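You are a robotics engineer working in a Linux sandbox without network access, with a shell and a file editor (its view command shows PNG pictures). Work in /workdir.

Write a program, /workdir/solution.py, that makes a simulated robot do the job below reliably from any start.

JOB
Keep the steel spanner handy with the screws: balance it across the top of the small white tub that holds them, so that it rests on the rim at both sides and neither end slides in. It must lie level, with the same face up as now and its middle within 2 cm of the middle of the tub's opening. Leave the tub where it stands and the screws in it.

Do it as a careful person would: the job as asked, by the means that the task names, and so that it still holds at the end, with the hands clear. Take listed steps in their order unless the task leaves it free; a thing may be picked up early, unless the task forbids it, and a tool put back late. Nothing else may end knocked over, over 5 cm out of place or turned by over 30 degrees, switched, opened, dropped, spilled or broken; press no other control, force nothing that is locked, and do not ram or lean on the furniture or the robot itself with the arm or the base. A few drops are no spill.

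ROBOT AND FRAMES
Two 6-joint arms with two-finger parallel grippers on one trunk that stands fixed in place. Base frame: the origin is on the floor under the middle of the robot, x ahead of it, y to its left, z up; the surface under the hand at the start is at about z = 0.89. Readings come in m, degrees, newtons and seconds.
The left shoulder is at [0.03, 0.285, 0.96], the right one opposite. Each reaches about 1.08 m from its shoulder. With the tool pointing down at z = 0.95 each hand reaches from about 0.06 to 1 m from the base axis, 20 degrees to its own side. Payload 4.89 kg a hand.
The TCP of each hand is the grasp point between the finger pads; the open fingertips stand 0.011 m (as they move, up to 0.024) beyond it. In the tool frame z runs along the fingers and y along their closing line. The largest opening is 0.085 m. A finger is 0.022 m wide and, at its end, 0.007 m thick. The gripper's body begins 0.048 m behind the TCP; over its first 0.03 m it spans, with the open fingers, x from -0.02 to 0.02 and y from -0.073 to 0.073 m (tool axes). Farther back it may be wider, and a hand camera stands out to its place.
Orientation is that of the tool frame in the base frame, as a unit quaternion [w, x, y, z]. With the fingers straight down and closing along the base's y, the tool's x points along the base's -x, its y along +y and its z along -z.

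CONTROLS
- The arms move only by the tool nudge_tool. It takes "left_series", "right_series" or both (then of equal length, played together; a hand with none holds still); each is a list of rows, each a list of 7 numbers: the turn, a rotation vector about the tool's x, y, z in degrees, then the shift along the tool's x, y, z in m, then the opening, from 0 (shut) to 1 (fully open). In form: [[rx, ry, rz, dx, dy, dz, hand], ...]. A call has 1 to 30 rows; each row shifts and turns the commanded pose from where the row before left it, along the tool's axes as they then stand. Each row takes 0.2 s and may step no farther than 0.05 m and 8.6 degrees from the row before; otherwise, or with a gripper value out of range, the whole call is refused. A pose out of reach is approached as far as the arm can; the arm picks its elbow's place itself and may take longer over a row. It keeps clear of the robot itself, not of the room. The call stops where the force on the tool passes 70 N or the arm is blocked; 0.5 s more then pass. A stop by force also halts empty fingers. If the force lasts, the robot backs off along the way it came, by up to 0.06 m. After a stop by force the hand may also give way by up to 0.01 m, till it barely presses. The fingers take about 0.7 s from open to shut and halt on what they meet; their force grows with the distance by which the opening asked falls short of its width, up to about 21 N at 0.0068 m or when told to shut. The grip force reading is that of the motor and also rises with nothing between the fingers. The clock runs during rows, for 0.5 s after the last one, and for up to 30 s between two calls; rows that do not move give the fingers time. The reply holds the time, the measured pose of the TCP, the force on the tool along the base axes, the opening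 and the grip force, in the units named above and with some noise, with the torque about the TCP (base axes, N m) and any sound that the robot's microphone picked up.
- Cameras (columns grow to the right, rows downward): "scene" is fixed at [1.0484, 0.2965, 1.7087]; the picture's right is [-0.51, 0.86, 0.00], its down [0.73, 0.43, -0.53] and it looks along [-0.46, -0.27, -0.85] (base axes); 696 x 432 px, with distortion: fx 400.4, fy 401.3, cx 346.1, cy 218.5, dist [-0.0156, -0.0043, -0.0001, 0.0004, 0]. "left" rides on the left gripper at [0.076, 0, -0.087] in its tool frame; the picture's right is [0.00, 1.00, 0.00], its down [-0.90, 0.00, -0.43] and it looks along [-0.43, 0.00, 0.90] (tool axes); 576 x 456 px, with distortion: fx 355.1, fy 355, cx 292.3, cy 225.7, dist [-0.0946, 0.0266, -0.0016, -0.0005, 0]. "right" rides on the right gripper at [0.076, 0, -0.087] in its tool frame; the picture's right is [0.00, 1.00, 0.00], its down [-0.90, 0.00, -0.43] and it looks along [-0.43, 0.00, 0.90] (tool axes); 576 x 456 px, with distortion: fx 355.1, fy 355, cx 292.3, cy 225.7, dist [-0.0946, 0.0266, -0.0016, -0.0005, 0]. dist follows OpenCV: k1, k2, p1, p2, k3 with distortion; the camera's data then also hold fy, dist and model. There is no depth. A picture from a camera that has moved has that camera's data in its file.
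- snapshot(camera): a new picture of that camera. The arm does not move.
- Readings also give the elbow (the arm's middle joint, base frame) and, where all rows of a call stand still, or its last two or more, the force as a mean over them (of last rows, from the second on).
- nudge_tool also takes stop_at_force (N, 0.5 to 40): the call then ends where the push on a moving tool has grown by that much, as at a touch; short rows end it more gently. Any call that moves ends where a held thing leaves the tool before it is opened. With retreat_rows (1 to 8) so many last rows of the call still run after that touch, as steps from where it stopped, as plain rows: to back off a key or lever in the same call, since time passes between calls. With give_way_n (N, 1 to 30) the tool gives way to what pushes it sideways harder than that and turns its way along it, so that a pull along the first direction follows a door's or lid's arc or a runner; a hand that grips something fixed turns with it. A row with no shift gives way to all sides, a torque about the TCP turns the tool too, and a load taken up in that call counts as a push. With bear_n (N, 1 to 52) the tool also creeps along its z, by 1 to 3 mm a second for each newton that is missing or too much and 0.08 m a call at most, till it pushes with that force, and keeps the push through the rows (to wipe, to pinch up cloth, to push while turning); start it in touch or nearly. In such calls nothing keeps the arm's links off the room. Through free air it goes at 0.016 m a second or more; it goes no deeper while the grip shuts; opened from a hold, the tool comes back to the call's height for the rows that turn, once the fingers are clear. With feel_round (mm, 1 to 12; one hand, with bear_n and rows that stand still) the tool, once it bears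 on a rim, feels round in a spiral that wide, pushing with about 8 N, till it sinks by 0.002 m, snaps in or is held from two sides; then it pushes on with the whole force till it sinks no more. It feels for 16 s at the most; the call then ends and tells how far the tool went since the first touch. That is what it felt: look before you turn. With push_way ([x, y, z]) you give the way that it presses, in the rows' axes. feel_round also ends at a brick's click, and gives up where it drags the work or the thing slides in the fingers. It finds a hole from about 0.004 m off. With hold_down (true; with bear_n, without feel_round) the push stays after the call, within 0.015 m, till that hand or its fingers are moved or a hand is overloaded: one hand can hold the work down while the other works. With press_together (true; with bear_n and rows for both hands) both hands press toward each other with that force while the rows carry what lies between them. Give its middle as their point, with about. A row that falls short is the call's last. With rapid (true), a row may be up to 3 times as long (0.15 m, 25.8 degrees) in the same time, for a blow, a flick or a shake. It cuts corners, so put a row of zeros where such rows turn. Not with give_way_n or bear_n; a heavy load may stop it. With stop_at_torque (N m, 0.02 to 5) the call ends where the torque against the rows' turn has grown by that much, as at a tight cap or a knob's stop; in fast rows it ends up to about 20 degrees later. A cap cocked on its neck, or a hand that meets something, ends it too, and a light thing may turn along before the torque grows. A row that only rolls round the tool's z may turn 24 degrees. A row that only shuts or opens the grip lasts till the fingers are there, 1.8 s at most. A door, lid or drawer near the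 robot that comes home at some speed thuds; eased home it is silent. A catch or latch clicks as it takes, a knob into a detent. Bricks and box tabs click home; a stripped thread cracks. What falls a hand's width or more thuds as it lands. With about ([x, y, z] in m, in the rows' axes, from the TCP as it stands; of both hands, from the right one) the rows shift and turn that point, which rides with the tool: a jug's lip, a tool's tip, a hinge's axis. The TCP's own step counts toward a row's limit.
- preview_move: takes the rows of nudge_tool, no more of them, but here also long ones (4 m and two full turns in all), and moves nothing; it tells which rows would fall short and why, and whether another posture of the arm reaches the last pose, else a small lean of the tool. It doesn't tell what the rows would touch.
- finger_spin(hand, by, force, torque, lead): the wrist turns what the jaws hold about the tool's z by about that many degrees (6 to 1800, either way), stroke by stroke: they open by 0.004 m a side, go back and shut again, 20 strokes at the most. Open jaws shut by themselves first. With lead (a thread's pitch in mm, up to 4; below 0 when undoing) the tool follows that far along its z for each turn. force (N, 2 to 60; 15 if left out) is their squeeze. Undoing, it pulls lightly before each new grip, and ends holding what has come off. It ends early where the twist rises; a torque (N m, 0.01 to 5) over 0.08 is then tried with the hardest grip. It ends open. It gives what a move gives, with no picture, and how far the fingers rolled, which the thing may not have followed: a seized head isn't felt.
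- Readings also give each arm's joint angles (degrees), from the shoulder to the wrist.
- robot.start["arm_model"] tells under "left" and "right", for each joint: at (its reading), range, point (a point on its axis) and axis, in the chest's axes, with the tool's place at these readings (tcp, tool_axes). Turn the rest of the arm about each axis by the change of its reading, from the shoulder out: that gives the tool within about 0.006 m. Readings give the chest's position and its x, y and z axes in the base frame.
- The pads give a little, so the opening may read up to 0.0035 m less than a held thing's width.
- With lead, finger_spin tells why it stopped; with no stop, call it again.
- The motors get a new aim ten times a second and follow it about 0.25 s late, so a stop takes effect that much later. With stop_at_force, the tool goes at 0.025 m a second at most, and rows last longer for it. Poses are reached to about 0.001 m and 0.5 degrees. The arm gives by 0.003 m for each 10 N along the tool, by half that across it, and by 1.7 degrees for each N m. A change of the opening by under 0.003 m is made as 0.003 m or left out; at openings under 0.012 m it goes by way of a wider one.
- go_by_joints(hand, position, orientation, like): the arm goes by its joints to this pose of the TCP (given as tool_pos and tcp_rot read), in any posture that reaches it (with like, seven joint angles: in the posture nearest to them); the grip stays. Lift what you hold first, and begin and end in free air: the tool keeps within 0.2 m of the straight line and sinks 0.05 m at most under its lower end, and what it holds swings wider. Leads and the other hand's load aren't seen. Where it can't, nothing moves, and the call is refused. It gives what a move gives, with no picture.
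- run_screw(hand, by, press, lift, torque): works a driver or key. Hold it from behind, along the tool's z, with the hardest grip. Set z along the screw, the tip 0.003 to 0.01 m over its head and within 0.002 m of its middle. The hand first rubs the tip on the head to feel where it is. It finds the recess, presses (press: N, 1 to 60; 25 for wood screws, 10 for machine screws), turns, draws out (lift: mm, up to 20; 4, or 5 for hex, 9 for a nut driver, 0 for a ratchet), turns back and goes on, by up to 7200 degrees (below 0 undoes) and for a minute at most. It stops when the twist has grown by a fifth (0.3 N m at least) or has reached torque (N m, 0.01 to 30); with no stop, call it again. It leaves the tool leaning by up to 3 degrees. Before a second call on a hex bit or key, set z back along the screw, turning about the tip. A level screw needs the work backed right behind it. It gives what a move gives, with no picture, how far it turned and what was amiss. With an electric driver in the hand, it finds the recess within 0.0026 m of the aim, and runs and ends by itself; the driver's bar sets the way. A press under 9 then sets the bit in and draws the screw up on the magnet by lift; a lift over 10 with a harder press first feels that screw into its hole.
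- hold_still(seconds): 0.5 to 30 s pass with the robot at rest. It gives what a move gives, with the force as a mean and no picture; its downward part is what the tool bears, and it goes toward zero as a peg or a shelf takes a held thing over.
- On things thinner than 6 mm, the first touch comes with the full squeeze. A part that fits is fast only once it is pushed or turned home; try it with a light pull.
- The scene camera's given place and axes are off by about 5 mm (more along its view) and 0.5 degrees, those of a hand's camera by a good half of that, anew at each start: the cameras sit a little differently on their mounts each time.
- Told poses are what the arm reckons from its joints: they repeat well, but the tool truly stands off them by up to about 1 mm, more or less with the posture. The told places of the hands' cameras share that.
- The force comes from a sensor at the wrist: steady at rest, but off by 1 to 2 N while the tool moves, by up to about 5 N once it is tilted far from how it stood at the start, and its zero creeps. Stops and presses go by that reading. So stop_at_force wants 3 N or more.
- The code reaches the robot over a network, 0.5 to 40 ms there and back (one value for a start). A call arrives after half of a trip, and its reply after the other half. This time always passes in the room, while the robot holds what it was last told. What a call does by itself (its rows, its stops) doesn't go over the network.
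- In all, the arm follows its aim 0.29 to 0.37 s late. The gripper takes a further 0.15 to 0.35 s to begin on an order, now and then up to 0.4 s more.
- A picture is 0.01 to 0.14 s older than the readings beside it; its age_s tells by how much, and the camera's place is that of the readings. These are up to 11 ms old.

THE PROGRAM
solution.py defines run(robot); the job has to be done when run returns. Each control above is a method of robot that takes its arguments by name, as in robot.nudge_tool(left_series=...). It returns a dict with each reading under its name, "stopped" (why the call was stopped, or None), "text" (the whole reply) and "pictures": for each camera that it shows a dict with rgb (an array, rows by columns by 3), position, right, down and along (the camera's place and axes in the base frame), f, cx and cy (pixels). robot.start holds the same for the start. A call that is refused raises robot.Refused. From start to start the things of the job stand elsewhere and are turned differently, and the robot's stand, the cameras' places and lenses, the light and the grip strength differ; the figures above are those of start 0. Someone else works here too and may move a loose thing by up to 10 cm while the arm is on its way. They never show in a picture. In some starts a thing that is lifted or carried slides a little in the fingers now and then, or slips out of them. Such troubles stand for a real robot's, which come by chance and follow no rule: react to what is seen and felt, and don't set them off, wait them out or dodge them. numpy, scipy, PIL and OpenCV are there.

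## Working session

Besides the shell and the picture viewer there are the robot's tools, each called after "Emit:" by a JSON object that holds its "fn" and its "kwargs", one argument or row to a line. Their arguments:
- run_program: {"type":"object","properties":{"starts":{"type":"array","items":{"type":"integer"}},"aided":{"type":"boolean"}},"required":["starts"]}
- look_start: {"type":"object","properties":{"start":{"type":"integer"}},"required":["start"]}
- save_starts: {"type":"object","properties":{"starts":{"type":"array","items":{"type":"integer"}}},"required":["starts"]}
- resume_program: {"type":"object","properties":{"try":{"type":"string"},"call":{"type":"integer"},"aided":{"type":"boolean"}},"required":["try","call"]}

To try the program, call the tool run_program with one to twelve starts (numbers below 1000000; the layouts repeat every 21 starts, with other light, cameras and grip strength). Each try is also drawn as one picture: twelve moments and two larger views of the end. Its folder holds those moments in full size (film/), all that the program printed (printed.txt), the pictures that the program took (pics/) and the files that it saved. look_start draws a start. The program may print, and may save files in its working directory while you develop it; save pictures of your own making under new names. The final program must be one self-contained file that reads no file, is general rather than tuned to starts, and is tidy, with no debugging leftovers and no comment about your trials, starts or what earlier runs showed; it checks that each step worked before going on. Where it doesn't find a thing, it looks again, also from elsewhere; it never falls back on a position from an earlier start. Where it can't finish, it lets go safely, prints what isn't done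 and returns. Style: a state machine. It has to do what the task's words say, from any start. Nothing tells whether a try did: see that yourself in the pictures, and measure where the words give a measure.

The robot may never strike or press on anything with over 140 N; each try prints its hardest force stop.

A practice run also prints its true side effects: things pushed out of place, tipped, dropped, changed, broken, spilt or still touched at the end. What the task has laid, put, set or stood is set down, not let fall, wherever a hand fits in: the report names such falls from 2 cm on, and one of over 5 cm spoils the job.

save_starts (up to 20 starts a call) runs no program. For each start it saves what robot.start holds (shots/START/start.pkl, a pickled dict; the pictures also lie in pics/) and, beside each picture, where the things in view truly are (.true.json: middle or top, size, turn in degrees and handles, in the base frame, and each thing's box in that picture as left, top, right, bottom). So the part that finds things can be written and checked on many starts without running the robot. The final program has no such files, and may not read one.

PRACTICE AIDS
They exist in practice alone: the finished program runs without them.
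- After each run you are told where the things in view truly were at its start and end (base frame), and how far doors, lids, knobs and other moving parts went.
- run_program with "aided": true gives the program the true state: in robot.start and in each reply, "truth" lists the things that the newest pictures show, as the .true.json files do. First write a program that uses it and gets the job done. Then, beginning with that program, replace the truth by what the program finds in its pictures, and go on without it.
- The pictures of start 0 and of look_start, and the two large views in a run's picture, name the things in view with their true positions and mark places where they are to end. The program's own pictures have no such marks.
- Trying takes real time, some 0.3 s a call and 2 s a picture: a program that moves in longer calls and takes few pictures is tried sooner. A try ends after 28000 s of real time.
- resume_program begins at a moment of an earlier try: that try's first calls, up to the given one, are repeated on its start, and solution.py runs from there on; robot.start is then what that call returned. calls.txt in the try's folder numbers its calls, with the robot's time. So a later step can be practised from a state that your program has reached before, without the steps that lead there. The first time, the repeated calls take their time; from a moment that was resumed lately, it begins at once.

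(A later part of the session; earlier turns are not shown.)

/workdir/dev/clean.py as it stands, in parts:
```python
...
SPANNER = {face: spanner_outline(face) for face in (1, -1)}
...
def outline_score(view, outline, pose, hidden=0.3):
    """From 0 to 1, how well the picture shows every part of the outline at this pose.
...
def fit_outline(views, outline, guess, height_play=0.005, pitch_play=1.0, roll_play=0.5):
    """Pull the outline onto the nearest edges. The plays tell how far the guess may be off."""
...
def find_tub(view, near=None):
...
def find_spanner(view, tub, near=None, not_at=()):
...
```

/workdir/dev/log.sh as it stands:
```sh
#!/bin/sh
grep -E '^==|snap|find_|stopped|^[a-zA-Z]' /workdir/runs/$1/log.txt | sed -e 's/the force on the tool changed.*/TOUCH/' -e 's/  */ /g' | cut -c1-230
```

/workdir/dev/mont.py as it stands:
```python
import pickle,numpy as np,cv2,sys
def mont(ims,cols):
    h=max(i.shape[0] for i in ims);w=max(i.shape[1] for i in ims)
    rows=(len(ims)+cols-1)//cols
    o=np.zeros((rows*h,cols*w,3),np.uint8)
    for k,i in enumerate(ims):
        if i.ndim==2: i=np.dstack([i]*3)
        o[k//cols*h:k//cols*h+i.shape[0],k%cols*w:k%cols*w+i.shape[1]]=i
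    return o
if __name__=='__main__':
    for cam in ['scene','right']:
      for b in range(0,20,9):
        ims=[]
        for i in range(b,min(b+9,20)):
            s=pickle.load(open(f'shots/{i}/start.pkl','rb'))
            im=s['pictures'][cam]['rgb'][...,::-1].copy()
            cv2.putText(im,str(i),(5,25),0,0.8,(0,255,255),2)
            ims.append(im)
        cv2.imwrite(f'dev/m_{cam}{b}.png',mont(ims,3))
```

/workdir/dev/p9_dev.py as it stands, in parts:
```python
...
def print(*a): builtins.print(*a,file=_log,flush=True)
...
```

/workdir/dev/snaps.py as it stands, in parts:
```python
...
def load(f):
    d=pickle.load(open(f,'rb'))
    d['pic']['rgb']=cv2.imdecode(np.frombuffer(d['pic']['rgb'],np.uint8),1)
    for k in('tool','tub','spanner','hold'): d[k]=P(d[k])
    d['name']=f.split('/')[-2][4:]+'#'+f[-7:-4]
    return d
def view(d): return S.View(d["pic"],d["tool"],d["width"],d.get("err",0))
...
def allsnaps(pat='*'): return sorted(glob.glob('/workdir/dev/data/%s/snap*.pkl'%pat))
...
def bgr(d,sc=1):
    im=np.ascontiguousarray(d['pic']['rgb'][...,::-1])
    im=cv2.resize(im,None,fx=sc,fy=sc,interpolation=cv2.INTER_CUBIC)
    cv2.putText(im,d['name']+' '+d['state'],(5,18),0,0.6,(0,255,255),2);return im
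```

```bash
cd /workdir; cat dev/snaps.py dev/t6.py dev/slog.sh dev/keep.sh; ls dev/data/009_start63 runs; cat dev/data/009_start63/log.txt | cut -c1-220 | sed -n 1,200p
```

```text
import sys,glob,pickle,cv2,os,numpy as np
sys.path.insert(0,'/workdir/dev')
import clean as S
from mont import mont
def P(q): return None if q is None else S.Pose(*q)
def load(f):
    d=pickle.load(open(f,'rb'))
    d['pic']['rgb']=cv2.imdecode(np.frombuffer(d['pic']['rgb'],np.uint8),1)
    for k in('tool','tub','spanner','hold'): d[k]=P(d[k])
    d['name']=f.split('/')[-2][4:]+'#'+f[-7:-4]
    return d
def view(d): return S.View(d["pic"],d["tool"],d["width"],d.get("err",0))
def true_tub(d):
    t=d['truth'].get('screw tub')
    return None if t is None else S.Pose(np.array([*t['centre'][:2],0.935]),S.turn(t['yaw']))
def allsnaps(pat='*'): return sorted(glob.glob('/workdir/dev/data/%s/snap*.pkl'%pat))
def draw(im,v,outline,pose,sc=1,col=(0,0,255)):
    px,seen=v.locate(pose.apply(outline.points))
    for p,s in zip(px,seen): cv2.circle(im,tuple(((p+0.5)*sc).astype(int).tolist()),1,col if s else (255,0,0),-1)
def bgr(d,sc=1):
    im=np.ascontiguousarray(d['pic']['rgb'][...,::-1])
    im=cv2.resize(im,None,fx=sc,fy=sc,interpolation=cv2.INTER_CUBIC)
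    cv2.putText(im,d['name']+' '+d['state'],(5,18),0,0.6,(0,255,255),2);return im
from snaps import *
ims=[]
for f in sys.argv[1:]:
    d=load('/workdir/dev/data/'+f+'.pkl');v=view(d)
    im=bgr(d,1)
    if d['spanner'] is not None:
        t=S.fit_outline([v],S.SPANNER[1],d['spanner'],height_play=.003,pitch_play=4)
        print(f,t.pos,S.outline_score(v,S.SPANNER[1],t),d['width'])
        draw(im,v,S.SPANNER[1],t,1)
    ims.append(im)
cv2.imwrite('/workdir/dev/r.png',mont(ims,3))
#!/bin/sh
/workdir/dev/log.sh $1 | grep -v -E 'find_tub|TOUCH|^== (judge|plan|release|regroup|descend|grasp|lift|lower|leave|carry|align)' | sed -E -e 's/, \(\[[^)]*\)\]$//' -e 's/find_spanner/fs/' | cut -c1-130 | awk '/snap/{printf "%s",$0;next}{print}'
#!/bin/sh
cd /workdir; for d in runs/$1_*; do n=$(basename $d); mkdir -p dev/data/$n; cp $d/snap*.pkl $d/log.txt dev/data/$n/; done
dev/data/009_start63:
log.txt
snap001.pkl
snap005.pkl
snap010.pkl
snap014.pkl
snap017.pkl
snap022.pkl
snap028.pkl
snap037.pkl
snap040.pkl
snap043.pkl
snap048.pkl
snap057.pkl
snap058.pkl
snap060.pkl
snap063.pkl
snap066.pkl
snap069.pkl
snap073.pkl
snap076.pkl
snap079.pkl
snap081.pkl
snap082.pkl
snap085.pkl
snap088.pkl
snap091.pkl
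snap095.pkl
snap098.pkl
snap101.pkl
snap103.pkl
snap104.pkl
snap107.pkl
snap110.pkl
snap113.pkl
snap117.pkl
snap120.pkl
snap123.pkl
snap125.pkl
snap126.pkl
snap129.pkl
snap132.pkl
snap135.pkl
snap139.pkl
snap142.pkl
snap145.pkl
snap147.pkl
snap148.pkl
snap151.pkl
snap154.pkl
snap157.pkl
snap161.pkl
snap164.pkl
snap167.pkl

runs:
003_start2
004_start0
004_start12
004_start19
004_start6
005_start12
005_start14
005_start19
005_start27
005_start30
005_start4
005_start7
005_start8
006_start12
007_start42
007_start43
007_start44
007_start45
007_start46
007_start47
007_start48
007_start49
007_start50
007_start51
007_start52
007_start53
008_start54
008_start55
008_start56
008_start57
008_start58
008_start59
009_start54
009_start56
009_start58
009_start59
009_start60
009_start61
009_start62
009_start63
== survey left    
    #1 snap scene [([0.622, -0.147, 0.894], 90.0, 1), ([0.888, 0.108, 0.912], 49.0, 0)]
     find_tub [0.8843 0.1086 0.9333] y49.2 p-0.0 r0.0 s=0.67 face 1
     find_spanner [0.6179 -0.1431 0.8940] y89.2 p0.3 r-0.0 s=0.82 face 1
== plan left    
    #2 r 8 t 4.2 [0.4197, -0.4197, 1.1501] F [-0.2, -0.3, 0.3] w 0.0853 0.1 elb 106.2 j7 -22.0 
== approach left Grip(facing=0, lean=4, shift=0, shallow=False)   
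    #3 l 12 t 8.1 [0.6183, -0.1226, 0.9987] F [-0.2, -0.4, 0.0] w 0.0853 0.0 elb 59.0 j7 -57.4 
    #4 l 2 t 9.9 [0.6178, -0.1235, 0.9986] F [0.0, -0.5, 0.0] w 0.0853 0.1 elb 58.9 j7 -57.3 
    #5 snap left [([0.622, -0.147, 0.894], 90.0, 1), ([0.888, 0.108, 0.912], 49.0, 0)]
     find_tub None
     find_spanner [0.6231 -0.1466 0.8934] y88.8 p0.1 r-0.0 s=0.80 face 1
== descend left    
    #6 l 2 t 12.1 [0.6233, -0.1447, 0.9755] F [-0.2, 0.0, 0.6] w 0.0316 0.0 elb 56.6 j7 -56.7 
    #7 l 3 t 13.3 [0.6232, -0.1447, 0.9755] F [-0.3, 0.0, 0.7] w 0.0316 0.0 elb 56.6 j7 -56.7 
    #8 l 9 t 15.7 [0.6233, -0.1446, 0.9308] F [-0.4, -0.4, 0.5] w 0.0316 0.1 elb 60.7 j7 -56.7 
    #9 l 2 t 16.7 [0.6233, -0.1446, 0.931] F [-0.2, -0.3, 0.4] w 0.0316 0.1 elb 60.7 j7 -56.7 
    #10 snap left [([0.675, -0.157, 0.894], 90.0, 1), ([0.888, 0.108, 0.912], 49.0, 0)]
     find_spanner_at None
== inspect left    
    #11 l 3 t 18.3 [0.6231, -0.145, 0.9855] F [-0.2, -0.3, -0.3] w 0.0316 0.0 elb 55.5 j7 -56.7 
    #12 l 1 t 19.7 [0.6229, -0.1347, 1.0041] F [0.2, -0.6, -0.1] w 0.0853 0.0 elb 51.3 j7 -56.4 
    #13 l 2 t 20.7 [0.623, -0.1347, 1.0041] F [0.4, -0.7, -0.4] w 0.0853 0.1 elb 51.3 j7 -56.4 
    #14 snap left [([0.675, -0.157, 0.894], 90.0, 1), ([0.888, 0.108, 0.912], 49.0, 0)]
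     find_tub None
     find_spanner [0.6791 -0.1564 0.8930] y90.1 p0.3 r0.0 s=0.66 face 1
== judge left    
== plan left    
== approach left Grip(facing=0, lean=4, shift=0, shallow=False)   
    #15 l 2 t 22.3 [0.6795, -0.1374, 0.9992] F [-0.2, -0.3, 0.0] w 0.0853 0.1 elb 42.0 j7 -58.2 
    #16 l 2 t 23.3 [0.6793, -0.1371, 0.9992] F [-0.3, -0.3, 0.1] w 0.0853 0.1 elb 42.3 j7 -58.2 
    #17 snap left [([0.675, -0.157, 0.894], 90.0, 1), ([0.888, 0.108, 0.912], 49.0, 0)]
     find_tub None
     find_spanner [0.6761 -0.1568 0.8948] y88.8 p0.2 r0.0 s=0.81 face 1
== descend left    
    #18 l 2 t 25.5 [0.676, -0.1555, 0.9753] F [0.1, -0.3, 0.1] w 0.0313 0.0 elb 41.6 j7 -58.0 
    #19 l 3 t 26.7 [0.676, -0.1555, 0.9753] F [-0.1, -0.1, 0.0] w 0.0313 0.1 elb 41.6 j7 -58.0 
    #20 l 9 t 29.1 [0.6758, -0.1554, 0.9315] F [0.1, -0.1, 0.5] w 0.0313 0.0 elb 46.6 j7 -58.0 
    #21 l 2 t 30.1 [0.6758, -0.1554, 0.9316] F [0.3, -0.4, 0.4] w 0.0313 0.0 elb 46.6 j7 -58.0 
    #22 snap left [([0.675, -0.157, 0.894], 90.0, 1), ([0.888, 0.108, 0.912], 49.0, 0)]
     find_spanner_at [0.6765 -0.1562 0.8939] y88.7 p1.3 r-0.0 s=0.82 face 1
== grasp left    
    #23 l 2 t 31.5 [0.6764, -0.1549, 0.928] F [0.2, -0.5, 0.3] w 0.0313 0.1 elb 47.1 j7 -58.0 
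    #24 l 21 t 35.2 [0.6761, -0.155, 0.9136] F [-0.4, -0.1, 0.9] w 0.0313 0.1 elb 48.3 j7 -58.0 stopped in row 16 (left hand): the force on the tool changed by as much as was asked; the commanded pose now l
    #25 l 1 t 36.0 [0.6767, -0.154, 0.9148] F [-0.5, -0.6, 0.3] w 0.0313 0.0 elb 48.3 j7 -58.6 
    #26 l 3 t 37.9 [0.6766, -0.154, 0.9149] F [-0.5, -0.7, 0.0] w 0.0136 43.6 elb 48.3 j7 -58.6 
    #27 l 2 t 38.9 [0.6767, -0.154, 0.9149] F [-0.4, -0.6, 0.0] w 0.0136 44.7 elb 48.3 j7 -58.6 
    #28 snap left [([0.676, -0.157, 0.894], 89.0, 1), ([0.888, 0.108, 0.912], 49.0, 0)]
     find_spanner_at [0.6775 -0.1558 0.8959] y88.4 p0.3 r-0.0 s=0.83 face 1
== lift left   hold [-0.0008 0.0000 0.0210] y-0.3 p4.0 r0.0 
    #29 l 5 t 40.8 [0.6768, -0.1541, 0.9705] F [-0.3, -0.4, -1.3] w 0.0136 43.7 elb 42.2 j7 -58.6 
== carry left   hold [-0.0008 0.0000 0.0210] y-0.3 p4.0 r0.0 
    #30 l 15 t 44.5 [0.8764, 0.0695, 0.9703] F [-0.3, -0.9, -0.8] w 0.0136 44.1 elb 16.5 j7 -69.3 
DROP at [-0.0364 -0.0198 0.0140] y48.5 p0.0 r-0.0
    #31 l 8 t 46.7 [0.8793, 0.0846, 0.9697] F [0.2, 0.0, 0.5] w 0.0343 0.0 elb 21.7 j7 -54.7 
== release left   hold [-0.0008 0.0000 0.0210] y-0.3 p4.0 r0.0 
    #32 l 3 t 47.9 [0.8794, 0.0846, 0.9698] F [0.1, -0.2, 0.3] w 0.0316 0.0 elb 21.7 j7 -54.7 
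    #33 l 1 t 48.7 [0.8786, 0.0849, 0.9814] F [-0.2, -0.5, -0.2] w 0.0316 0.1 elb 19.6 j7 -54.7 
== inspect left    
    #34 l 1 t 49.5 [0.8795, 0.0843, 0.9848] F [-0.1, 0.0, 0.0] w 0.0316 0.2 elb 17.7 j7 -54.7 
    #35 l 3 t 51.4 [0.8664, 0.0976, 1.0564] F [0.2, -0.2, 0.2] w 0.0847 0.0 elb 20.7 j7 -54.8 
    #36 l 2 t 52.4 [0.8664, 0.0976, 1.0565] F [0.2, -0.2, 0.2] w 0.0847 0.0 elb 20.7 j7 -54.8 
    #37 snap left [([0.878, 0.067, 0.938], 99.0, 27), ([0.888, 0.108, 0.912], 49.0, 0)]
     find_tub [0.8874 0.1085 0.9367] y48.8 p0.0 r0.1 s=0.87 face 1
     find_spanner [0.8803 0.0656 0.9253] y96.3 p12.1 r16.5 s=0.78 face 1
== judge left    
== plan left    
== approach left Grip(facing=0, lean=0, shift=0.01, shallow=False)   
    #38 l 3 t 60.8 [0.8777, 0.0998, 1.0211] F [0.2, -0.2, 0.2] w 0.0847 0.1 elb 22.6 j7 -74.4 
    #39 l 2 t 61.8 [0.8778, 0.1, 1.0211] F [0.2, -0.6, 0.1] w 0.0847 0.1 elb 22.6 j7 -74.3 
    #40 snap left [([0.878, 0.067, 0.938], 99.0, 27), ([0.888, 0.108, 0.912], 49.0, 0)]
     find_tub [0.8882 0.1089 0.9351] y48.7 p-0.0 r0.1 s=0.85 face 1
     find_spanner [0.8780 0.0649 0.9300] y97.9 p7.5 r12.8 s=0.79 face 1
== plan left    
== approach left Grip(facing=0, lean=0, shift=0.02, shallow=False)   
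    #41 l 1 t 70.2 [0.8758, 0.0902, 1.0298] F [0.0, -0.8, 0.5] w 0.0847 0.1 elb 11.8 j7 -70.9 
    #42 l 2 t 71.2 [0.8753, 0.0902, 1.0297] F [-0.2, -0.2, 0.0] w 0.0847 0.0 elb 11.8 j7 -70.9 
    #43 snap left [([0.878, 0.067, 0.938], 99.0, 27), ([0.888, 0.108, 0.912], 49.0, 0)]
     find_tub [0.8882 0.1089 0.9351] y48.8 p-0.0 r0.1 s=0.85 face 1
     find_spanner [0.8784 0.0657 0.9278] y97.8 p8.8 r14.6 s=0.81 face 1
== descend left    
    #44 l 3 t 80.6 [0.8762, 0.0887, 0.9745] F [-0.4, -0.3, 0.6] w 0.0316 0.1 elb 28.1 j7 -71.1 
    #45 l 3 t 81.8 [0.8762, 0.0887, 0.9745] F [-0.2, -0.3, 0.6] w 0.0316 0.0 elb 28.0 j7 -71.1 
    #46 l 4 t 83.2 [0.8761, 0.0886, 0.9573] F [-0.1, -0.5, 1.0] w 0.0316 0.2 elb 31.0 j7 -71.1 
    #47 l 2 t 84.2 [0.8761, 0.0886, 0.9573] F [-0.1, -0.5, 1.1] w 0.0316 0.1 elb 31.0 j7 -71.1 
    #48 snap left [([0.878, 0.067, 0.938], 99.0, 27), ([0.888, 0.108, 0.912], 49.0, 0)]
     find_spanner_at [0.8790 0.0640 0.9313] y97.9 p6.0 r14.8 s=0.81 face 1
== grasp left    
    #49 l 2 t 85.6 [0.8774, 0.0865, 0.9578] F [-0.1, 0.1, 0.2] w 0.0316 0.0 elb 26.5 j7 -70.4 
    #50 l 13 t 88.8 [0.8775, 0.0867, 0.9462] F [0.1, -0.6, 0.4] w 0.0316 0.1 elb 28.6 j7 -70.4 
    #51 l 3 t 90.5 [0.8775, 0.0867, 0.9459] F [0.0, -0.8, 0.6] w 0.0041 40.1 elb 28.6 j7 -70.4 
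grasp: the spanner is not in the fingers as planned
== release left   hold [-0.0210 -0.0015 0.0170] y-0.3 p0.2 r0.0 
    #52 l 3 t 92.1 [0.8775, 0.0868, 0.9459] F [0.1, -0.8, 0.5] w 0.032 0.0 elb 28.6 j7 -70.4 
    #53 l 1 t 92.9 [0.8773, 0.0863, 0.9574] F [-0.3, -0.3, -0.7] w 0.032 0.1 elb 26.7 j7 -70.4 
== inspect left    
    #54 l 2 t 93.9 [0.8774, 0.0862, 0.9856] F [-0.3, -0.7, -0.1] w 0.032 0.0 elb 20.8 j7 -70.4 
    #55 l 2 t 95.5 [0.8678, 0.0798, 1.0392] F [0.0, -1.0, -0.1] w 0.0847 0.1 elb 22.2 j7 -68.5 
    #56 l 2 t 96.6 [0.8678, 0.0798, 1.0391] F [-0.1, -0.8, -0.1] w 0.0847 0.1 elb 22.2 j7 -68.5 
    #57 snap left [([0.879, 0.069, 0.93], 96.0, 90), ([0.888, 0.108, 0.912], 49.0, 0)]
     find_tub [0.8882 0.1083 0.9350] y48.7 p0.0 r0.1 s=0.90 face 1
     find_spanner None
== survey left    
    #58 snap scene [([0.879, 0.069, 0.93], 96.0, 90), ([0.888, 0.108, 0.912], 49.0, 0)]
     find_tub [0.8844 0.1080 0.9328] y49.3 p-0.0 r0.0 s=0.61 face 1
     find_spanner None
    #59 l 17 t 116.2 [0.4218, 0.4214, 1.1487] F [0.1, -0.7, 0.2] w 0.0847 0.1 elb 106.3 j7 -22.5 
    #60 snap scene [([0.879, 0.069, 0.93], 96.0, 90), ([0.888, 0.108, 0.912], 49.0, 0)]
     find_tub [0.8844 0.1082 0.9330] y49.2 p-0.0 r0.0 s=0.63 face 1
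     find_spanner None
    #61 l 10 t 128.3 [0.6216, 0.1515, 1.1496] F [0.6, -0.5, 0.1] w 0.0847 0.0 elb 70.8 j7 12.8 
    #62 l 2 t 130.2 [0.6212, 0.1506, 1.1497] F [0.6, -0.5, -0.1] w 0.0847 0.1 elb 70.8 j7 12.9 
    #63 snap left [([0.879, 0.069, 0.93], 96.0, 90), ([0.888, 0.108, 0.912], 49.0, 0)]
     find_tub [0.8868 0.1061 0.9342] y48.7 p0.0 r0.0 s=0.76 face 1
     find_spanner None
    #64 l 5 t 139.9 [0.7609, 0.1503, 1.1493] F [0.0, -0.8, -0.2] w 0.0847 0.0 elb 38.7 j7 10.4 
    #65 l 2 t 140.9 [0.7612, 0.1508, 1.149] F [-0.2, -0.9, 0.0] w 0.0847 0.0 elb 38.9 j7 10.4 
    #66 snap left [([0.879, 0.069, 0.93], 96.0, 90), ([0.888, 0.108, 0.912], 49.0, 0)]
     find_tub [0.8862 0.1073 0.9344] y48.8 p0.0 r0.1 s=0.86 face 1
     find_spanner None
    #67 l 5 t 150.8 [0.7011, 0.0207, 1.1492] F [-0.2, -0.6, 0.0] w 0.0847 0.1 elb 37.2 j7 21.5 
    #68 l 2 t 151.8 [0.7011, 0.0209, 1.1495] F [0.1, -0.4, 0.1] w 0.0847 0.1 elb 37.2 j7 21.4 
    #69 snap left [([0.879, 0.069, 0.93], 96.0, 90), ([0.888, 0.108, 0.912], 49.0, 0)]
     find_tub [0.8873 0.1074 0.9345] y48.8 p0.0 r0.1 s=0.80 face 1
     find_spanner None
    #70 l 14 t 163.9 [0.4215, 0.4217, 1.1492] F [0.3, -0.9, 0.2] w 0.0847 0.1 elb 106.2 j7 -22.5 
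    #71 r 10 t 166.6 [0.6194, -0.1495, 1.1505] F [0.3, -0.6, 0.1] w 0.0853 0.0 elb 70.7 j7 13.4 
    #72 r 2 t 167.6 [0.6201, -0.1501, 1.1506] F [0.1, -0.5, 0.2] w 0.0853 0.0 elb 70.8 j7 13.3 
    #73 snap right [([0.879, 0.069, 0.93], 96.0, 90), ([0.888, 0.108, 0.912], 49.0, 0)]
     find_tub None
     find_spanner None
    #74 r 5 t 177.1 [0.7594, -0.1494, 1.1513] F [0.5, -0.7, 1.3] w 0.0853 0.1 elb 38.7 j7 10.8 
    #75 r 2 t 178.1 [0.7596, -0.1495, 1.1508] F [0.7, -1.0, 0.4] w 0.0853 0.0 elb 38.9 j7 10.8 
    #76 snap right [([0.879, 0.069, 0.93], 96.0, 90), ([0.888, 0.108, 0.912], 49.0, 0)]
     find_tub [0.8893 0.1073 0.9285] y49.2 p0.1 r0.0 s=0.82 face 1
     find_spanner None
    #77 r 5 t 188.1 [0.6999, -0.02, 1.151] F [0.8, -0.9, 0.5] w 0.0853 0.0 elb 37.1 j7 21.9 
    #78 r 2 t 189.1 [0.7001, -0.0203, 1.1508] F [0.6, -0.7, 0.5] w 0.0853 0.1 elb 37.2 j7 21.8 
    #79 snap right [([0.879, 0.069, 0.93], 96.0, 90), ([0.888, 0.108, 0.912], 49.0, 0)]
     find_tub [0.8888 0.1076 0.9291] y49.6 p-0.0 r0.0 s=0.66 face 1
     find_spanner None
    #80 r 14 t 200.7 [0.4193, -0.4204, 1.1499] F [0.7, -0.9, 0.7] w 0.0853 0.1 elb 106.3 j7 -22.2 
survey: the spanner is not to be seen
== survey left    
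    #81 snap scene [([0.879, 0.069, 0.93], 96.0, 90), ([0.888, 0.108, 0.912], 49.0, 0)]
     find_tub [0.8844 0.1081 0.9330] y49.2 p-0.0 r0.0 s=0.64 face 1
     find_spanner None
    #82 snap scene [([0.879, 0.069, 0.93], 96.0, 90), ([0.888, 0.108, 0.912], 49.0, 0)]
     find_tub [0.8844 0.1081 0.9329] y49.2 p-0.0 r0.0 s=0.64 face 1
     find_spanner None
    #83 l 10 t 218.4 [0.6212, 0.1508, 1.149] F [-0.1, 0.0, -0.4] w 0.0847 0.0 elb 70.8 j7 13.0 
    #84 l 2 t 219.4 [0.6212, 0.1515, 1.149] F [-0.4, 0.0, -0.5] w 0.0847 0.1 elb 71.0 j7 12.9 
    #85 snap left [([0.879, 0.069, 0.93], 96.0, 90), ([0.888, 0.108, 0.912], 49.0, 0)]
     find_tub [0.8869 0.1064 0.9343] y48.8 p0.0 r0.0 s=0.76 face 1
     find_spanner None
    #86 l 5 t 228.9 [0.761, 0.1513, 1.1501] F [-0.5, -0.3, 0.1] w 0.0847 0.1 elb 38.7 j7 10.4 
    #87 l 2 t 229.9 [0.7614, 0.1514, 1.1489] F [-0.3, -0.7, -0.2] w 0.0847 0.0 elb 38.9 j7 10.4 
    #88 snap left [([0.879, 0.069, 0.93], 96.0, 90), ([0.888, 0.108, 0.912], 49.0, 0)]
     find_tub [0.8863 0.1072 0.9345] y48.8 p0.0 r0.1 s=0.86 face 1
     find_spanner None
    #89 l 5 t 239.2 [0.7014, 0.0209, 1.1492] F [-0.1, -0.3, 0.1] w 0.0847 0.0 elb 37.2 j7 21.5 
    #90 l 2 t 240.2 [0.7017, 0.0212, 1.1494] F [-0.2, -0.3, 0.0] w 0.0847 0.1 elb 37.2 j7 21.4 
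    #91 snap left [([0.879, 0.069, 0.93], 96.0, 90), ([0.888, 0.108, 0.912], 49.0, 0)]
     find_tub [0.8874 0.1073 0.9348] y48.8 p-0.0 r0.1 s=0.79 face 1
     find_spanner None
    #92 l 14 t 251.5 [0.4218, 0.4221, 1.1485] F [-0.2, -0.6, -0.4] w 0.0847 0.1 elb 106.2 j7 -22.6 
    #93 r 10 t 254.1 [0.6193, -0.15, 1.1503] F [0.8, -0.5, 0.8] w 0.0853 0.1 elb 70.8 j7 13.3 
    #94 r 2 t 255.2 [0.6192, -0.1505, 1.1502] F [1.4, -0.3, 0.7] w 0.0853 0.1 elb 71.0 j7 13.3 
    #95 snap right [([0.879, 0.069, 0.93], 96.0, 90), ([0.888, 0.108, 0.912], 49.0, 0)]
     find_tub None
     find_spanner None
    #96 r 5 t 264.9 [0.7602, -0.1506, 1.15] F [0.3, -0.6, 1.1] w 0.0853 0.0 elb 38.7 j7 10.7 
    #97 r 2 t 265.9 [0.7601, -0.1507, 1.15] F [0.3, -0.9, 0.6] w 0.0853 0.1 elb 39.0 j7 10.7 
    #98 snap right [([0.879, 0.069, 0.93], 96.0, 90), ([0.888, 0.108, 0.912], 49.0, 0)]
     find_tub [0.8895 0.1072 0.9285] y49.3 p0.0 r0.0 s=0.78 face 1
     find_spanner None
    #99 r 5 t 275.6 [0.7004, -0.0201, 1.1507] F [0.5, -1.1, 0.3] w 0.0853 0.0 elb 37.0 j7 21.8 
    #100 r 2 t 276.6 [0.7003, -0.0202, 1.1506] F [0.6, -1.3, 0.1] w 0.0853 0.1 elb 37.1 j7 21.7 
    #101 snap right [([0.879, 0.069, 0.93], 96.0, 90), ([0.888, 0.108, 0.912], 49.0, 0)]
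     find_tub [0.8885 0.1077 0.9295] y49.5 p-0.0 r0.0 s=0.65 face 1
     find_spanner None
    #102 r 14 t 288.2 [0.4198, -0.4204, 1.1498] F [0.8, -0.3, 0.0] w 0.0853 0.1 elb 106.3 j7 -22.2 
survey: the spanner is not to be seen
== survey left    
    #103 snap scene [([0.879, 0.069, 0.93], 96.0, 90), ([0.888, 0.108, 0.912], 49.0, 0)]
     find_tub [0.8844 0.1082 0.9330] y49.2 p-0.0 r0.0 s=0.64 face 1
     find_spanner None
    #104 snap scene [([0.879, 0.069, 0.93], 96.0, 90), ([0.888, 0.108, 0.912], 49.0, 0)]
     find_tub [0.8843 0.1081 0.9329] y49.2 p-0.0 r0.0 s=0.64 face 1
     find_spanner None
    #105 l 10 t 306.4 [0.6217, 0.1511, 1.1492] F [-0.2, -0.7, 0.1] w 0.0847 0.1 elb 70.6 j7 12.9 
    #106 l 2 t 307.4 [0.6213, 0.1516, 1.1492] F [0.1, -0.6, -0.2] w 0.0847 0.0 elb 70.9 j7 12.8 
    #107 snap left [([0.879, 0.069, 0.93], 96.0, 90), ([0.888, 0.108, 0.912], 49.0, 0)]
     find_tub [0.8869 0.1063 0.9345] y48.8 p0.0 r0.0 s=0.76 face 1
     find_spanner None
    #108 l 5 t 316.8 [0.7615, 0.1515, 1.1495] F [0.0, -0.8, 0.2] w 0.0847 0.0 elb 38.7 j7 10.3 
    #109 l 2 t 317.8 [0.7614, 0.1514, 1.1492] F [0.0, -0.6, 0.0] w 0.0847 0.0 elb 38.9 j7 10.4 
    #110 snap left [([0.879, 0.069, 0.93], 96.0, 90), ([0.888, 0.108, 0.912], 49.0, 0)]
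     find_tub [0.8860 0.1073 0.9343] y48.7 p0.0 r0.1 s=0.86 face 1
     find_spanner None
```

```bash
cd /workdir/dev; cat > t8.py <<'E'
from snaps import *
ims=[]
for f in sys.argv[1:]:
    d=load('/workdir/dev/data/'+f+'.pkl')
    ims.append(bgr(d,1))
cv2.imwrite('/workdir/dev/r.png',mont(ims,3))
E
python3 t8.py 009_start63/snap037 009_start63/snap043 009_start63/snap048 009_start63/snap057 009_start63/snap066 009_start63/snap079
```

```text
(no output)
```

View /workdir/dev/r.png

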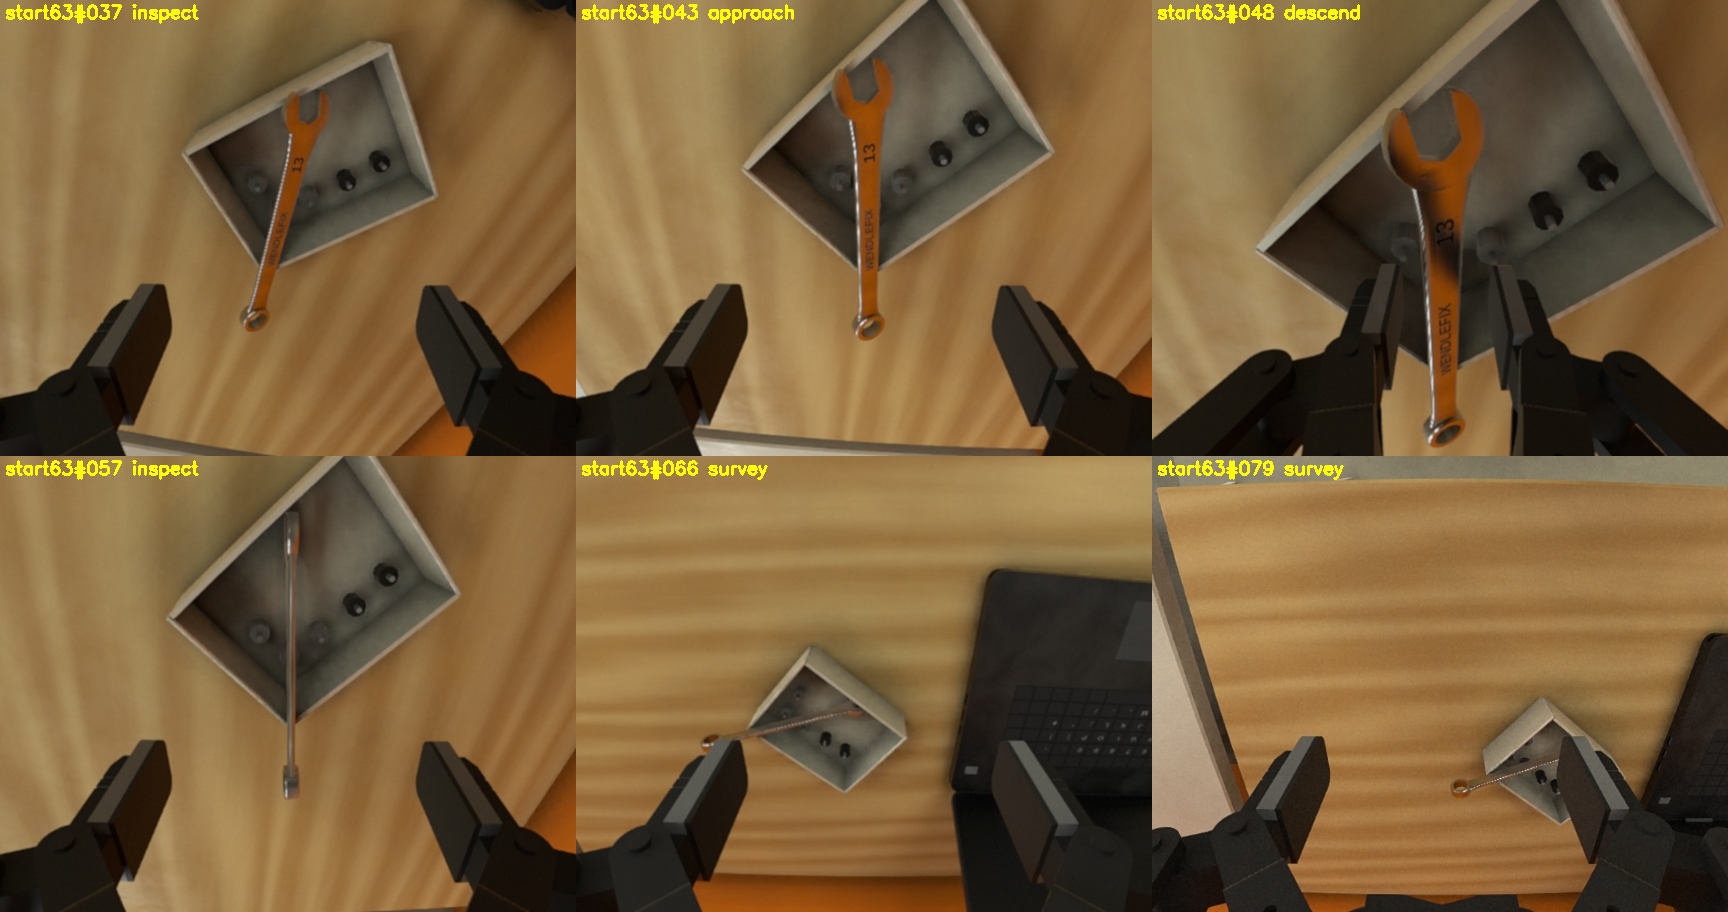

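```bash
cd /workdir/dev; cat > t9.py <<'E'
from snaps import *
import time
def f(p): return f"[{p.pos[0]:.4f} {p.pos[1]:.4f} {p.pos[2]:.4f}] y{p.yaw:.1f} p{p.pitch:.1f} r{np.degrees(np.arcsin(p.rot[2,1])):.1f} tilt {np.degrees(np.arccos(p.rot[2,2])):.1f}"
def job(fn):
    d=load(fn)
    t=d['truth'].get('spanner')
    if d['cam']=='scene' or d['state'] not in('inspect','approach') or t is None or t['centre'][2]<0.9 or t['tilt']>80 or t['tilt']<4: return None
    v=view(d);tub=S.find_tub(v,d['tub'])
    tub=tub.pose if tub else d['tub']
    s=S.find_spanner(v,tub,d['spanner'])
    out=f"{d['name']} true {t['centre']} {t['yaw']} {t['tilt']}\n"
    if s is None: return out+'  None'
    out+=f'   {f(s.pose)} {s.score:.2f}\n'
    o=S.SPANNER[s.face]
    p=s.pose
    for k in range(2):
        p=S.fit_outline([v],o,p,height_play=0.01,pitch_play=8,roll_play=12)
        out+=f'   {f(p)} {S.outline_score(v,o,p):.2f}\n'
    return out
if __name__=='__main__':
    from multiprocessing import Pool
    with Pool(os.cpu_count()) as P_:
        for o in P_.imap(job,allsnaps('00[789]*')):
            if o: print(o,end='')
E
nproc; time OMP_NUM_THREADS=1 python3 t9.py
```

```text
2
start54#072 true [0.806, 0.061, 0.925] -125.0 23
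   [0.8055 0.0573 0.9245] y-126.1 p23.1 r10.4 tilt 25.6 0.84
   [0.8051 0.0568 0.9249] y-126.0 p24.5 r9.0 tilt 26.3 0.84
   [0.8049 0.0567 0.9250] y-126.0 p24.9 r8.8 tilt 26.6 0.84
start54#075 true [0.806, 0.061, 0.925] -125.0 23
   [0.8065 0.0579 0.9260] y-125.6 p20.7 r9.1 tilt 22.8 0.75
   [0.8066 0.0580 0.9260] y-125.6 p21.0 r10.2 tilt 23.6 0.74
   [0.8066 0.0580 0.9260] y-125.6 p21.1 r10.9 tilt 24.0 0.74
start55#072 true [0.676, 0.167, 0.92] 129.0 20
   [0.6772 0.1675 0.9201] y128.1 p17.9 r-12.4 tilt 22.0 0.75
   [0.6767 0.1675 0.9218] y128.3 p16.9 r-24.1 tilt 30.1 0.71
   [0.6765 0.1676 0.9228] y128.5 p16.3 r-28.3 tilt 33.4 0.65
start55#075 true [0.676, 0.167, 0.92] 129.0 20
   [0.6775 0.1682 0.9218] y128.5 p16.9 r-8.7 tilt 19.1 0.82
   [0.6781 0.1674 0.9202] y128.5 p18.0 r-7.3 tilt 19.5 0.83
   [0.6782 0.1672 0.9199] y128.5 p18.2 r-6.6 tilt 19.4 0.83
start56#038 true [0.73, -0.048, 0.925] 67.0 21
   [0.7309 -0.0537 0.9235] y65.8 p-20.3 r1.0 tilt 20.3 0.89
   [0.7292 -0.0574 0.9136] y66.1 p-18.8 r1.7 tilt 18.9 0.86
   [0.7282 -0.0596 0.9081] y66.1 p-17.6 r3.2 tilt 17.9 0.84
start56#041 true [0.73, -0.048, 0.925] 67.0 21
   [0.7344 -0.0497 0.9191] y65.5 p-17.0 r-0.3 tilt 17.0 0.76
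   [0.7344 -0.0498 0.9192] y65.7 p-17.4 r-5.4 tilt 18.2 0.76
   [0.7343 -0.0501 0.9204] y65.8 p-18.4 r-8.6 tilt 20.5 0.77
start54#050 true [0.81, 0.034, 0.923] -142.0 21
   [0.8091 0.0313 0.9235] y-142.8 p21.0 r3.7 tilt 21.4 0.77
   [0.8090 0.0312 0.9237] y-142.8 p21.1 r1.1 tilt 21.1 0.77
   [0.8089 0.0312 0.9233] y-142.8 p21.6 r-2.0 tilt 21.7 0.77
start54#053 true [0.81, 0.034, 0.923] -142.0 21
   [0.8121 0.0339 0.9202] y-142.8 p21.9 r4.1 tilt 22.3 0.70
   [0.8114 0.0333 0.9213] y-142.8 p21.0 r2.4 tilt 21.2 0.70
   [0.8114 0.0333 0.9213] y-142.8 p20.9 r1.6 tilt 21.0 0.70
start54#072 true [0.839, -0.002, 0.927] -142.0 23
   [0.8402 -0.0045 0.9236] y-143.5 p19.0 r3.6 tilt 19.3 0.74
   [0.8400 -0.0050 0.9206] y-143.4 p21.0 r-2.2 tilt 21.1 0.72
   [0.8401 -0.0049 0.9196] y-143.5 p21.3 r-6.2 tilt 22.3 0.70
start54#075 true [0.839, -0.002, 0.927] -142.0 23
   [0.8396 -0.0037 0.9252] y-142.6 p22.0 r3.6 tilt 22.4 0.72
   [0.8393 -0.0040 0.9256] y-142.6 p21.3 r0.9 tilt 21.4 0.72
   [0.8393 -0.0040 0.9257] y-142.7 p21.4 r-0.2 tilt 21.4 0.71
start54#092 true [0.84, -0.003, 0.926] -141.0 23
   [0.8403 -0.0055 0.9220] y-141.9 p20.4 r4.0 tilt 20.9 0.72
   [0.8407 -0.0054 0.9198] y-141.9 p21.1 r-0.5 tilt 21.1 0.71
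   [0.8405 -0.0055 0.9196] y-141.8 p21.7 r-3.5 tilt 22.0 0.70
start54#095 true [0.84, -0.003, 0.926] -141.0 23
   [0.8403 -0.0046 0.9246] y-141.2 p22.7 r4.5 tilt 23.2 0.73
   [0.8397 -0.0050 0.9260] y-141.3 p21.4 r1.5 tilt 21.5 0.72
   [0.8398 -0.0050 0.9258] y-141.3 p21.5 r0.2 tilt 21.5 0.73
start54#112 true [0.84, -0.007, 0.925] -139.0 22
   [0.8395 -0.0096 0.9213] y-139.7 p22.7 r5.1 tilt 23.3 0.70
   [0.8402 -0.0091 0.9213] y-140.0 p20.1 r3.8 tilt 20.5 0.69
   [0.8404 -0.0090 0.9212] y-140.1 p19.1 r3.1 tilt 19.4 0.69
start54#115 true [0.84, -0.007, 0.925] -139.0 22
   [0.8424 -0.0064 0.9216] y-139.8 p23.6 r5.3 tilt 24.2 0.69
   [0.8412 -0.0075 0.9231] y-139.7 p21.8 r2.7 tilt 22.0 0.71
   [0.8410 -0.0077 0.9232] y-139.7 p21.3 r0.7 tilt 21.3 0.70
start56#059 true [0.766, -0.002, 0.927] 26.0 23
   [0.7667 -0.0076 0.9275] y25.1 p21.1 r-15.4 tilt 26.6 0.84
   [0.7672 -0.0071 0.9273] y25.0 p22.2 r-7.0 tilt 23.4 0.86
   [0.7674 -0.0070 0.9273] y25.0 p22.8 r-4.5 tilt 23.2 0.86
start56#062 true [0.766, -0.002, 0.927] 26.0 23
   [0.7688 0.0012 0.9262] y25.2 p22.1 r-14.6 tilt 26.9 0.66
   [0.7688 0.0012 0.9264] y25.0 p21.9 r-6.8 tilt 23.0 0.70
   [0.7685 0.0009 0.9279] y24.9 p22.5 r-3.4 tilt 22.8 0.71
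start59#059 true [0.741, -0.046, 0.918] 103.0 18
   [0.7440 -0.0451 0.9191] y101.6 p9.5 r-18.3 tilt 20.8 0.74
   [0.7432 -0.0451 0.9166] y101.0 p11.3 r-15.1 tilt 19.0 0.75
   [0.7429 -0.0440 0.9167] y101.2 p17.4 r-14.1 tilt 22.7 0.77
start59#062 true [0.741, -0.046, 0.918] 103.0 18
   [0.7441 -0.0431 0.9202] y102.4 p9.8 r-22.5 tilt 24.8 0.74
   [0.7439 -0.0418 0.9234] y102.3 p7.8 r-27.7 tilt 28.9 0.71
   [0.7438 -0.0413 0.9250] y102.3 p6.9 r-29.9 tilt 30.9 0.69
start60#054 true [0.666, 0.129, 0.926] 112.0 20
   [0.6632 0.1322 0.9269] y111.3 p-19.3 r-12.3 tilt 23.1 0.79
   [0.6631 0.1324 0.9275] y111.4 p-19.4 r-10.4 tilt 22.3 0.79
   [0.6631 0.1323 0.9275] y111.4 p-19.5 r-10.0 tilt 22.0 0.79
start60#057 true [0.666, 0.129, 0.926] 112.0 20
   [0.6634 0.1310 0.9271] y111.6 p-19.5 r-10.9 tilt 22.6 0.84
   [0.6634 0.1311 0.9264] y111.6 p-19.2 r-5.5 tilt 20.0 0.85
   [0.6634 0.1310 0.9260] y111.6 p-19.1 r-3.4 tilt 19.4 0.85
start60#076 true [0.634, 0.075, 0.935] 32.0 20
   [0.6350 0.0775 0.9348] y31.2 p17.1 r-13.5 tilt 22.1 0.85
   [0.6352 0.0776 0.9344] y31.2 p18.2 r-10.4 tilt 21.2 0.85
   [0.6353 0.0776 0.9341] y31.2 p18.7 r-9.1 tilt 20.9 0.85
start60#079 true [0.634, 0.075, 0.935] 32.0 20
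   [0.6350 0.0718 0.9355] y31.1 p17.6 r-10.7 tilt 20.8 0.84
   [0.6358 0.0724 0.9388] y31.1 p20.3 r-8.6 tilt 22.2 0.86
   [0.6359 0.0724 0.9393] y31.1 p20.6 r-8.6 tilt 22.5 0.86
start60#122 true [0.657, 0.058, 0.938] 74.0 17
   [0.6564 0.0617 0.9378] y73.5 p17.7 r-0.4 tilt 17.7 0.84
   [0.6564 0.0613 0.9384] y73.4 p15.7 r-0.9 tilt 15.7 0.83
   [0.6564 0.0612 0.9385] y73.4 p15.0 r-1.2 tilt 15.1 0.83
start60#125 true [0.657, 0.058, 0.938] 74.0 17
   [0.6567 0.0619 0.9373] y73.6 p15.9 r-1.4 tilt 15.9 0.82
   [0.6570 0.0625 0.9385] y73.7 p14.9 r-7.3 tilt 16.7 0.81
   [0.6572 0.0634 0.9399] y73.7 p14.0 r-11.6 tilt 18.3 0.81
start61#062 true [0.864, 0.093, 0.924] -153.0 22
   [0.8644 0.0906 0.9256] y-154.0 p20.9 r-0.3 tilt 20.9 0.80
   [0.8635 0.0903 0.9245] y-154.0 p24.8 r-8.7 tilt 26.5 0.75
   [0.8632 0.0903 0.9246] y-154.1 p25.6 r-13.2 tilt 29.2 0.73
start61#065 true [0.864, 0.093, 0.924] -153.0 22
   [0.8666 0.0923 0.9217] y-154.2 p22.4 r-1.3 tilt 22.5 0.73
   [0.8671 0.0926 0.9209] y-154.3 p23.1 r-5.4 tilt 23.8 0.72
   [0.8672 0.0927 0.9206] y-154.3 p23.3 r-7.6 tilt 24.6 0.71
start61#107 true [0.897, 0.143, 0.933] -127.0 17
   [0.8983 0.1417 0.9311] y-127.5 p-14.1 r-8.6 tilt 16.6 0.78
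   [0.8978 0.1412 0.9317] y-127.2 p-13.8 r-11.0 tilt 17.8 0.76
   [0.8978 0.1403 0.9297] y-126.6 p-11.9 r-13.8 tilt 18.4 0.69
start61#110 true [0.897, 0.143, 0.933] -127.0 17
   [0.8993 0.1441 0.9291] y-127.5 p-14.2 r-8.3 tilt 16.5 0.80
   [0.9027 0.1481 0.9211] y-127.4 p-11.9 r-7.2 tilt 13.9 0.73
   [0.9047 0.1507 0.9163] y-127.3 p-10.7 r-7.8 tilt 13.3 0.70
start63#037 true [0.878, 0.067, 0.938] 99.0 27
   [0.8803 0.0656 0.9253] y96.3 p12.1 r16.5 tilt 20.7 0.78
   [0.8812 0.0635 0.9206] y96.1 p13.6 r18.3 tilt 23.1 0.79
   [0.8817 0.0629 0.9185] y95.8 p15.2 r17.6 tilt 23.6 0.79
start63#040 true [0.878, 0.067, 0.938] 99.0 27
   [0.8780 0.0649 0.9300] y97.9 p7.5 r12.8 tilt 14.9 0.79
   [0.8780 0.0674 0.9354] y98.0 p4.4 r26.9 tilt 27.4 0.85
   [0.8780 0.0689 0.9385] y98.0 p3.0 r31.0 tilt 31.2 0.85
start63#043 true [0.878, 0.067, 0.938] 99.0 27
   [0.8784 0.0657 0.9278] y97.8 p8.8 r14.6 tilt 17.2 0.81
   [0.8781 0.0677 0.9335] y97.9 p5.6 r26.1 tilt 26.8 0.83
   [0.8780 0.0690 0.9382] y98.0 p3.3 r30.7 tilt 30.9 0.83
real	2m32.084s
user	4m43.563s
sys	0m1.659s
```

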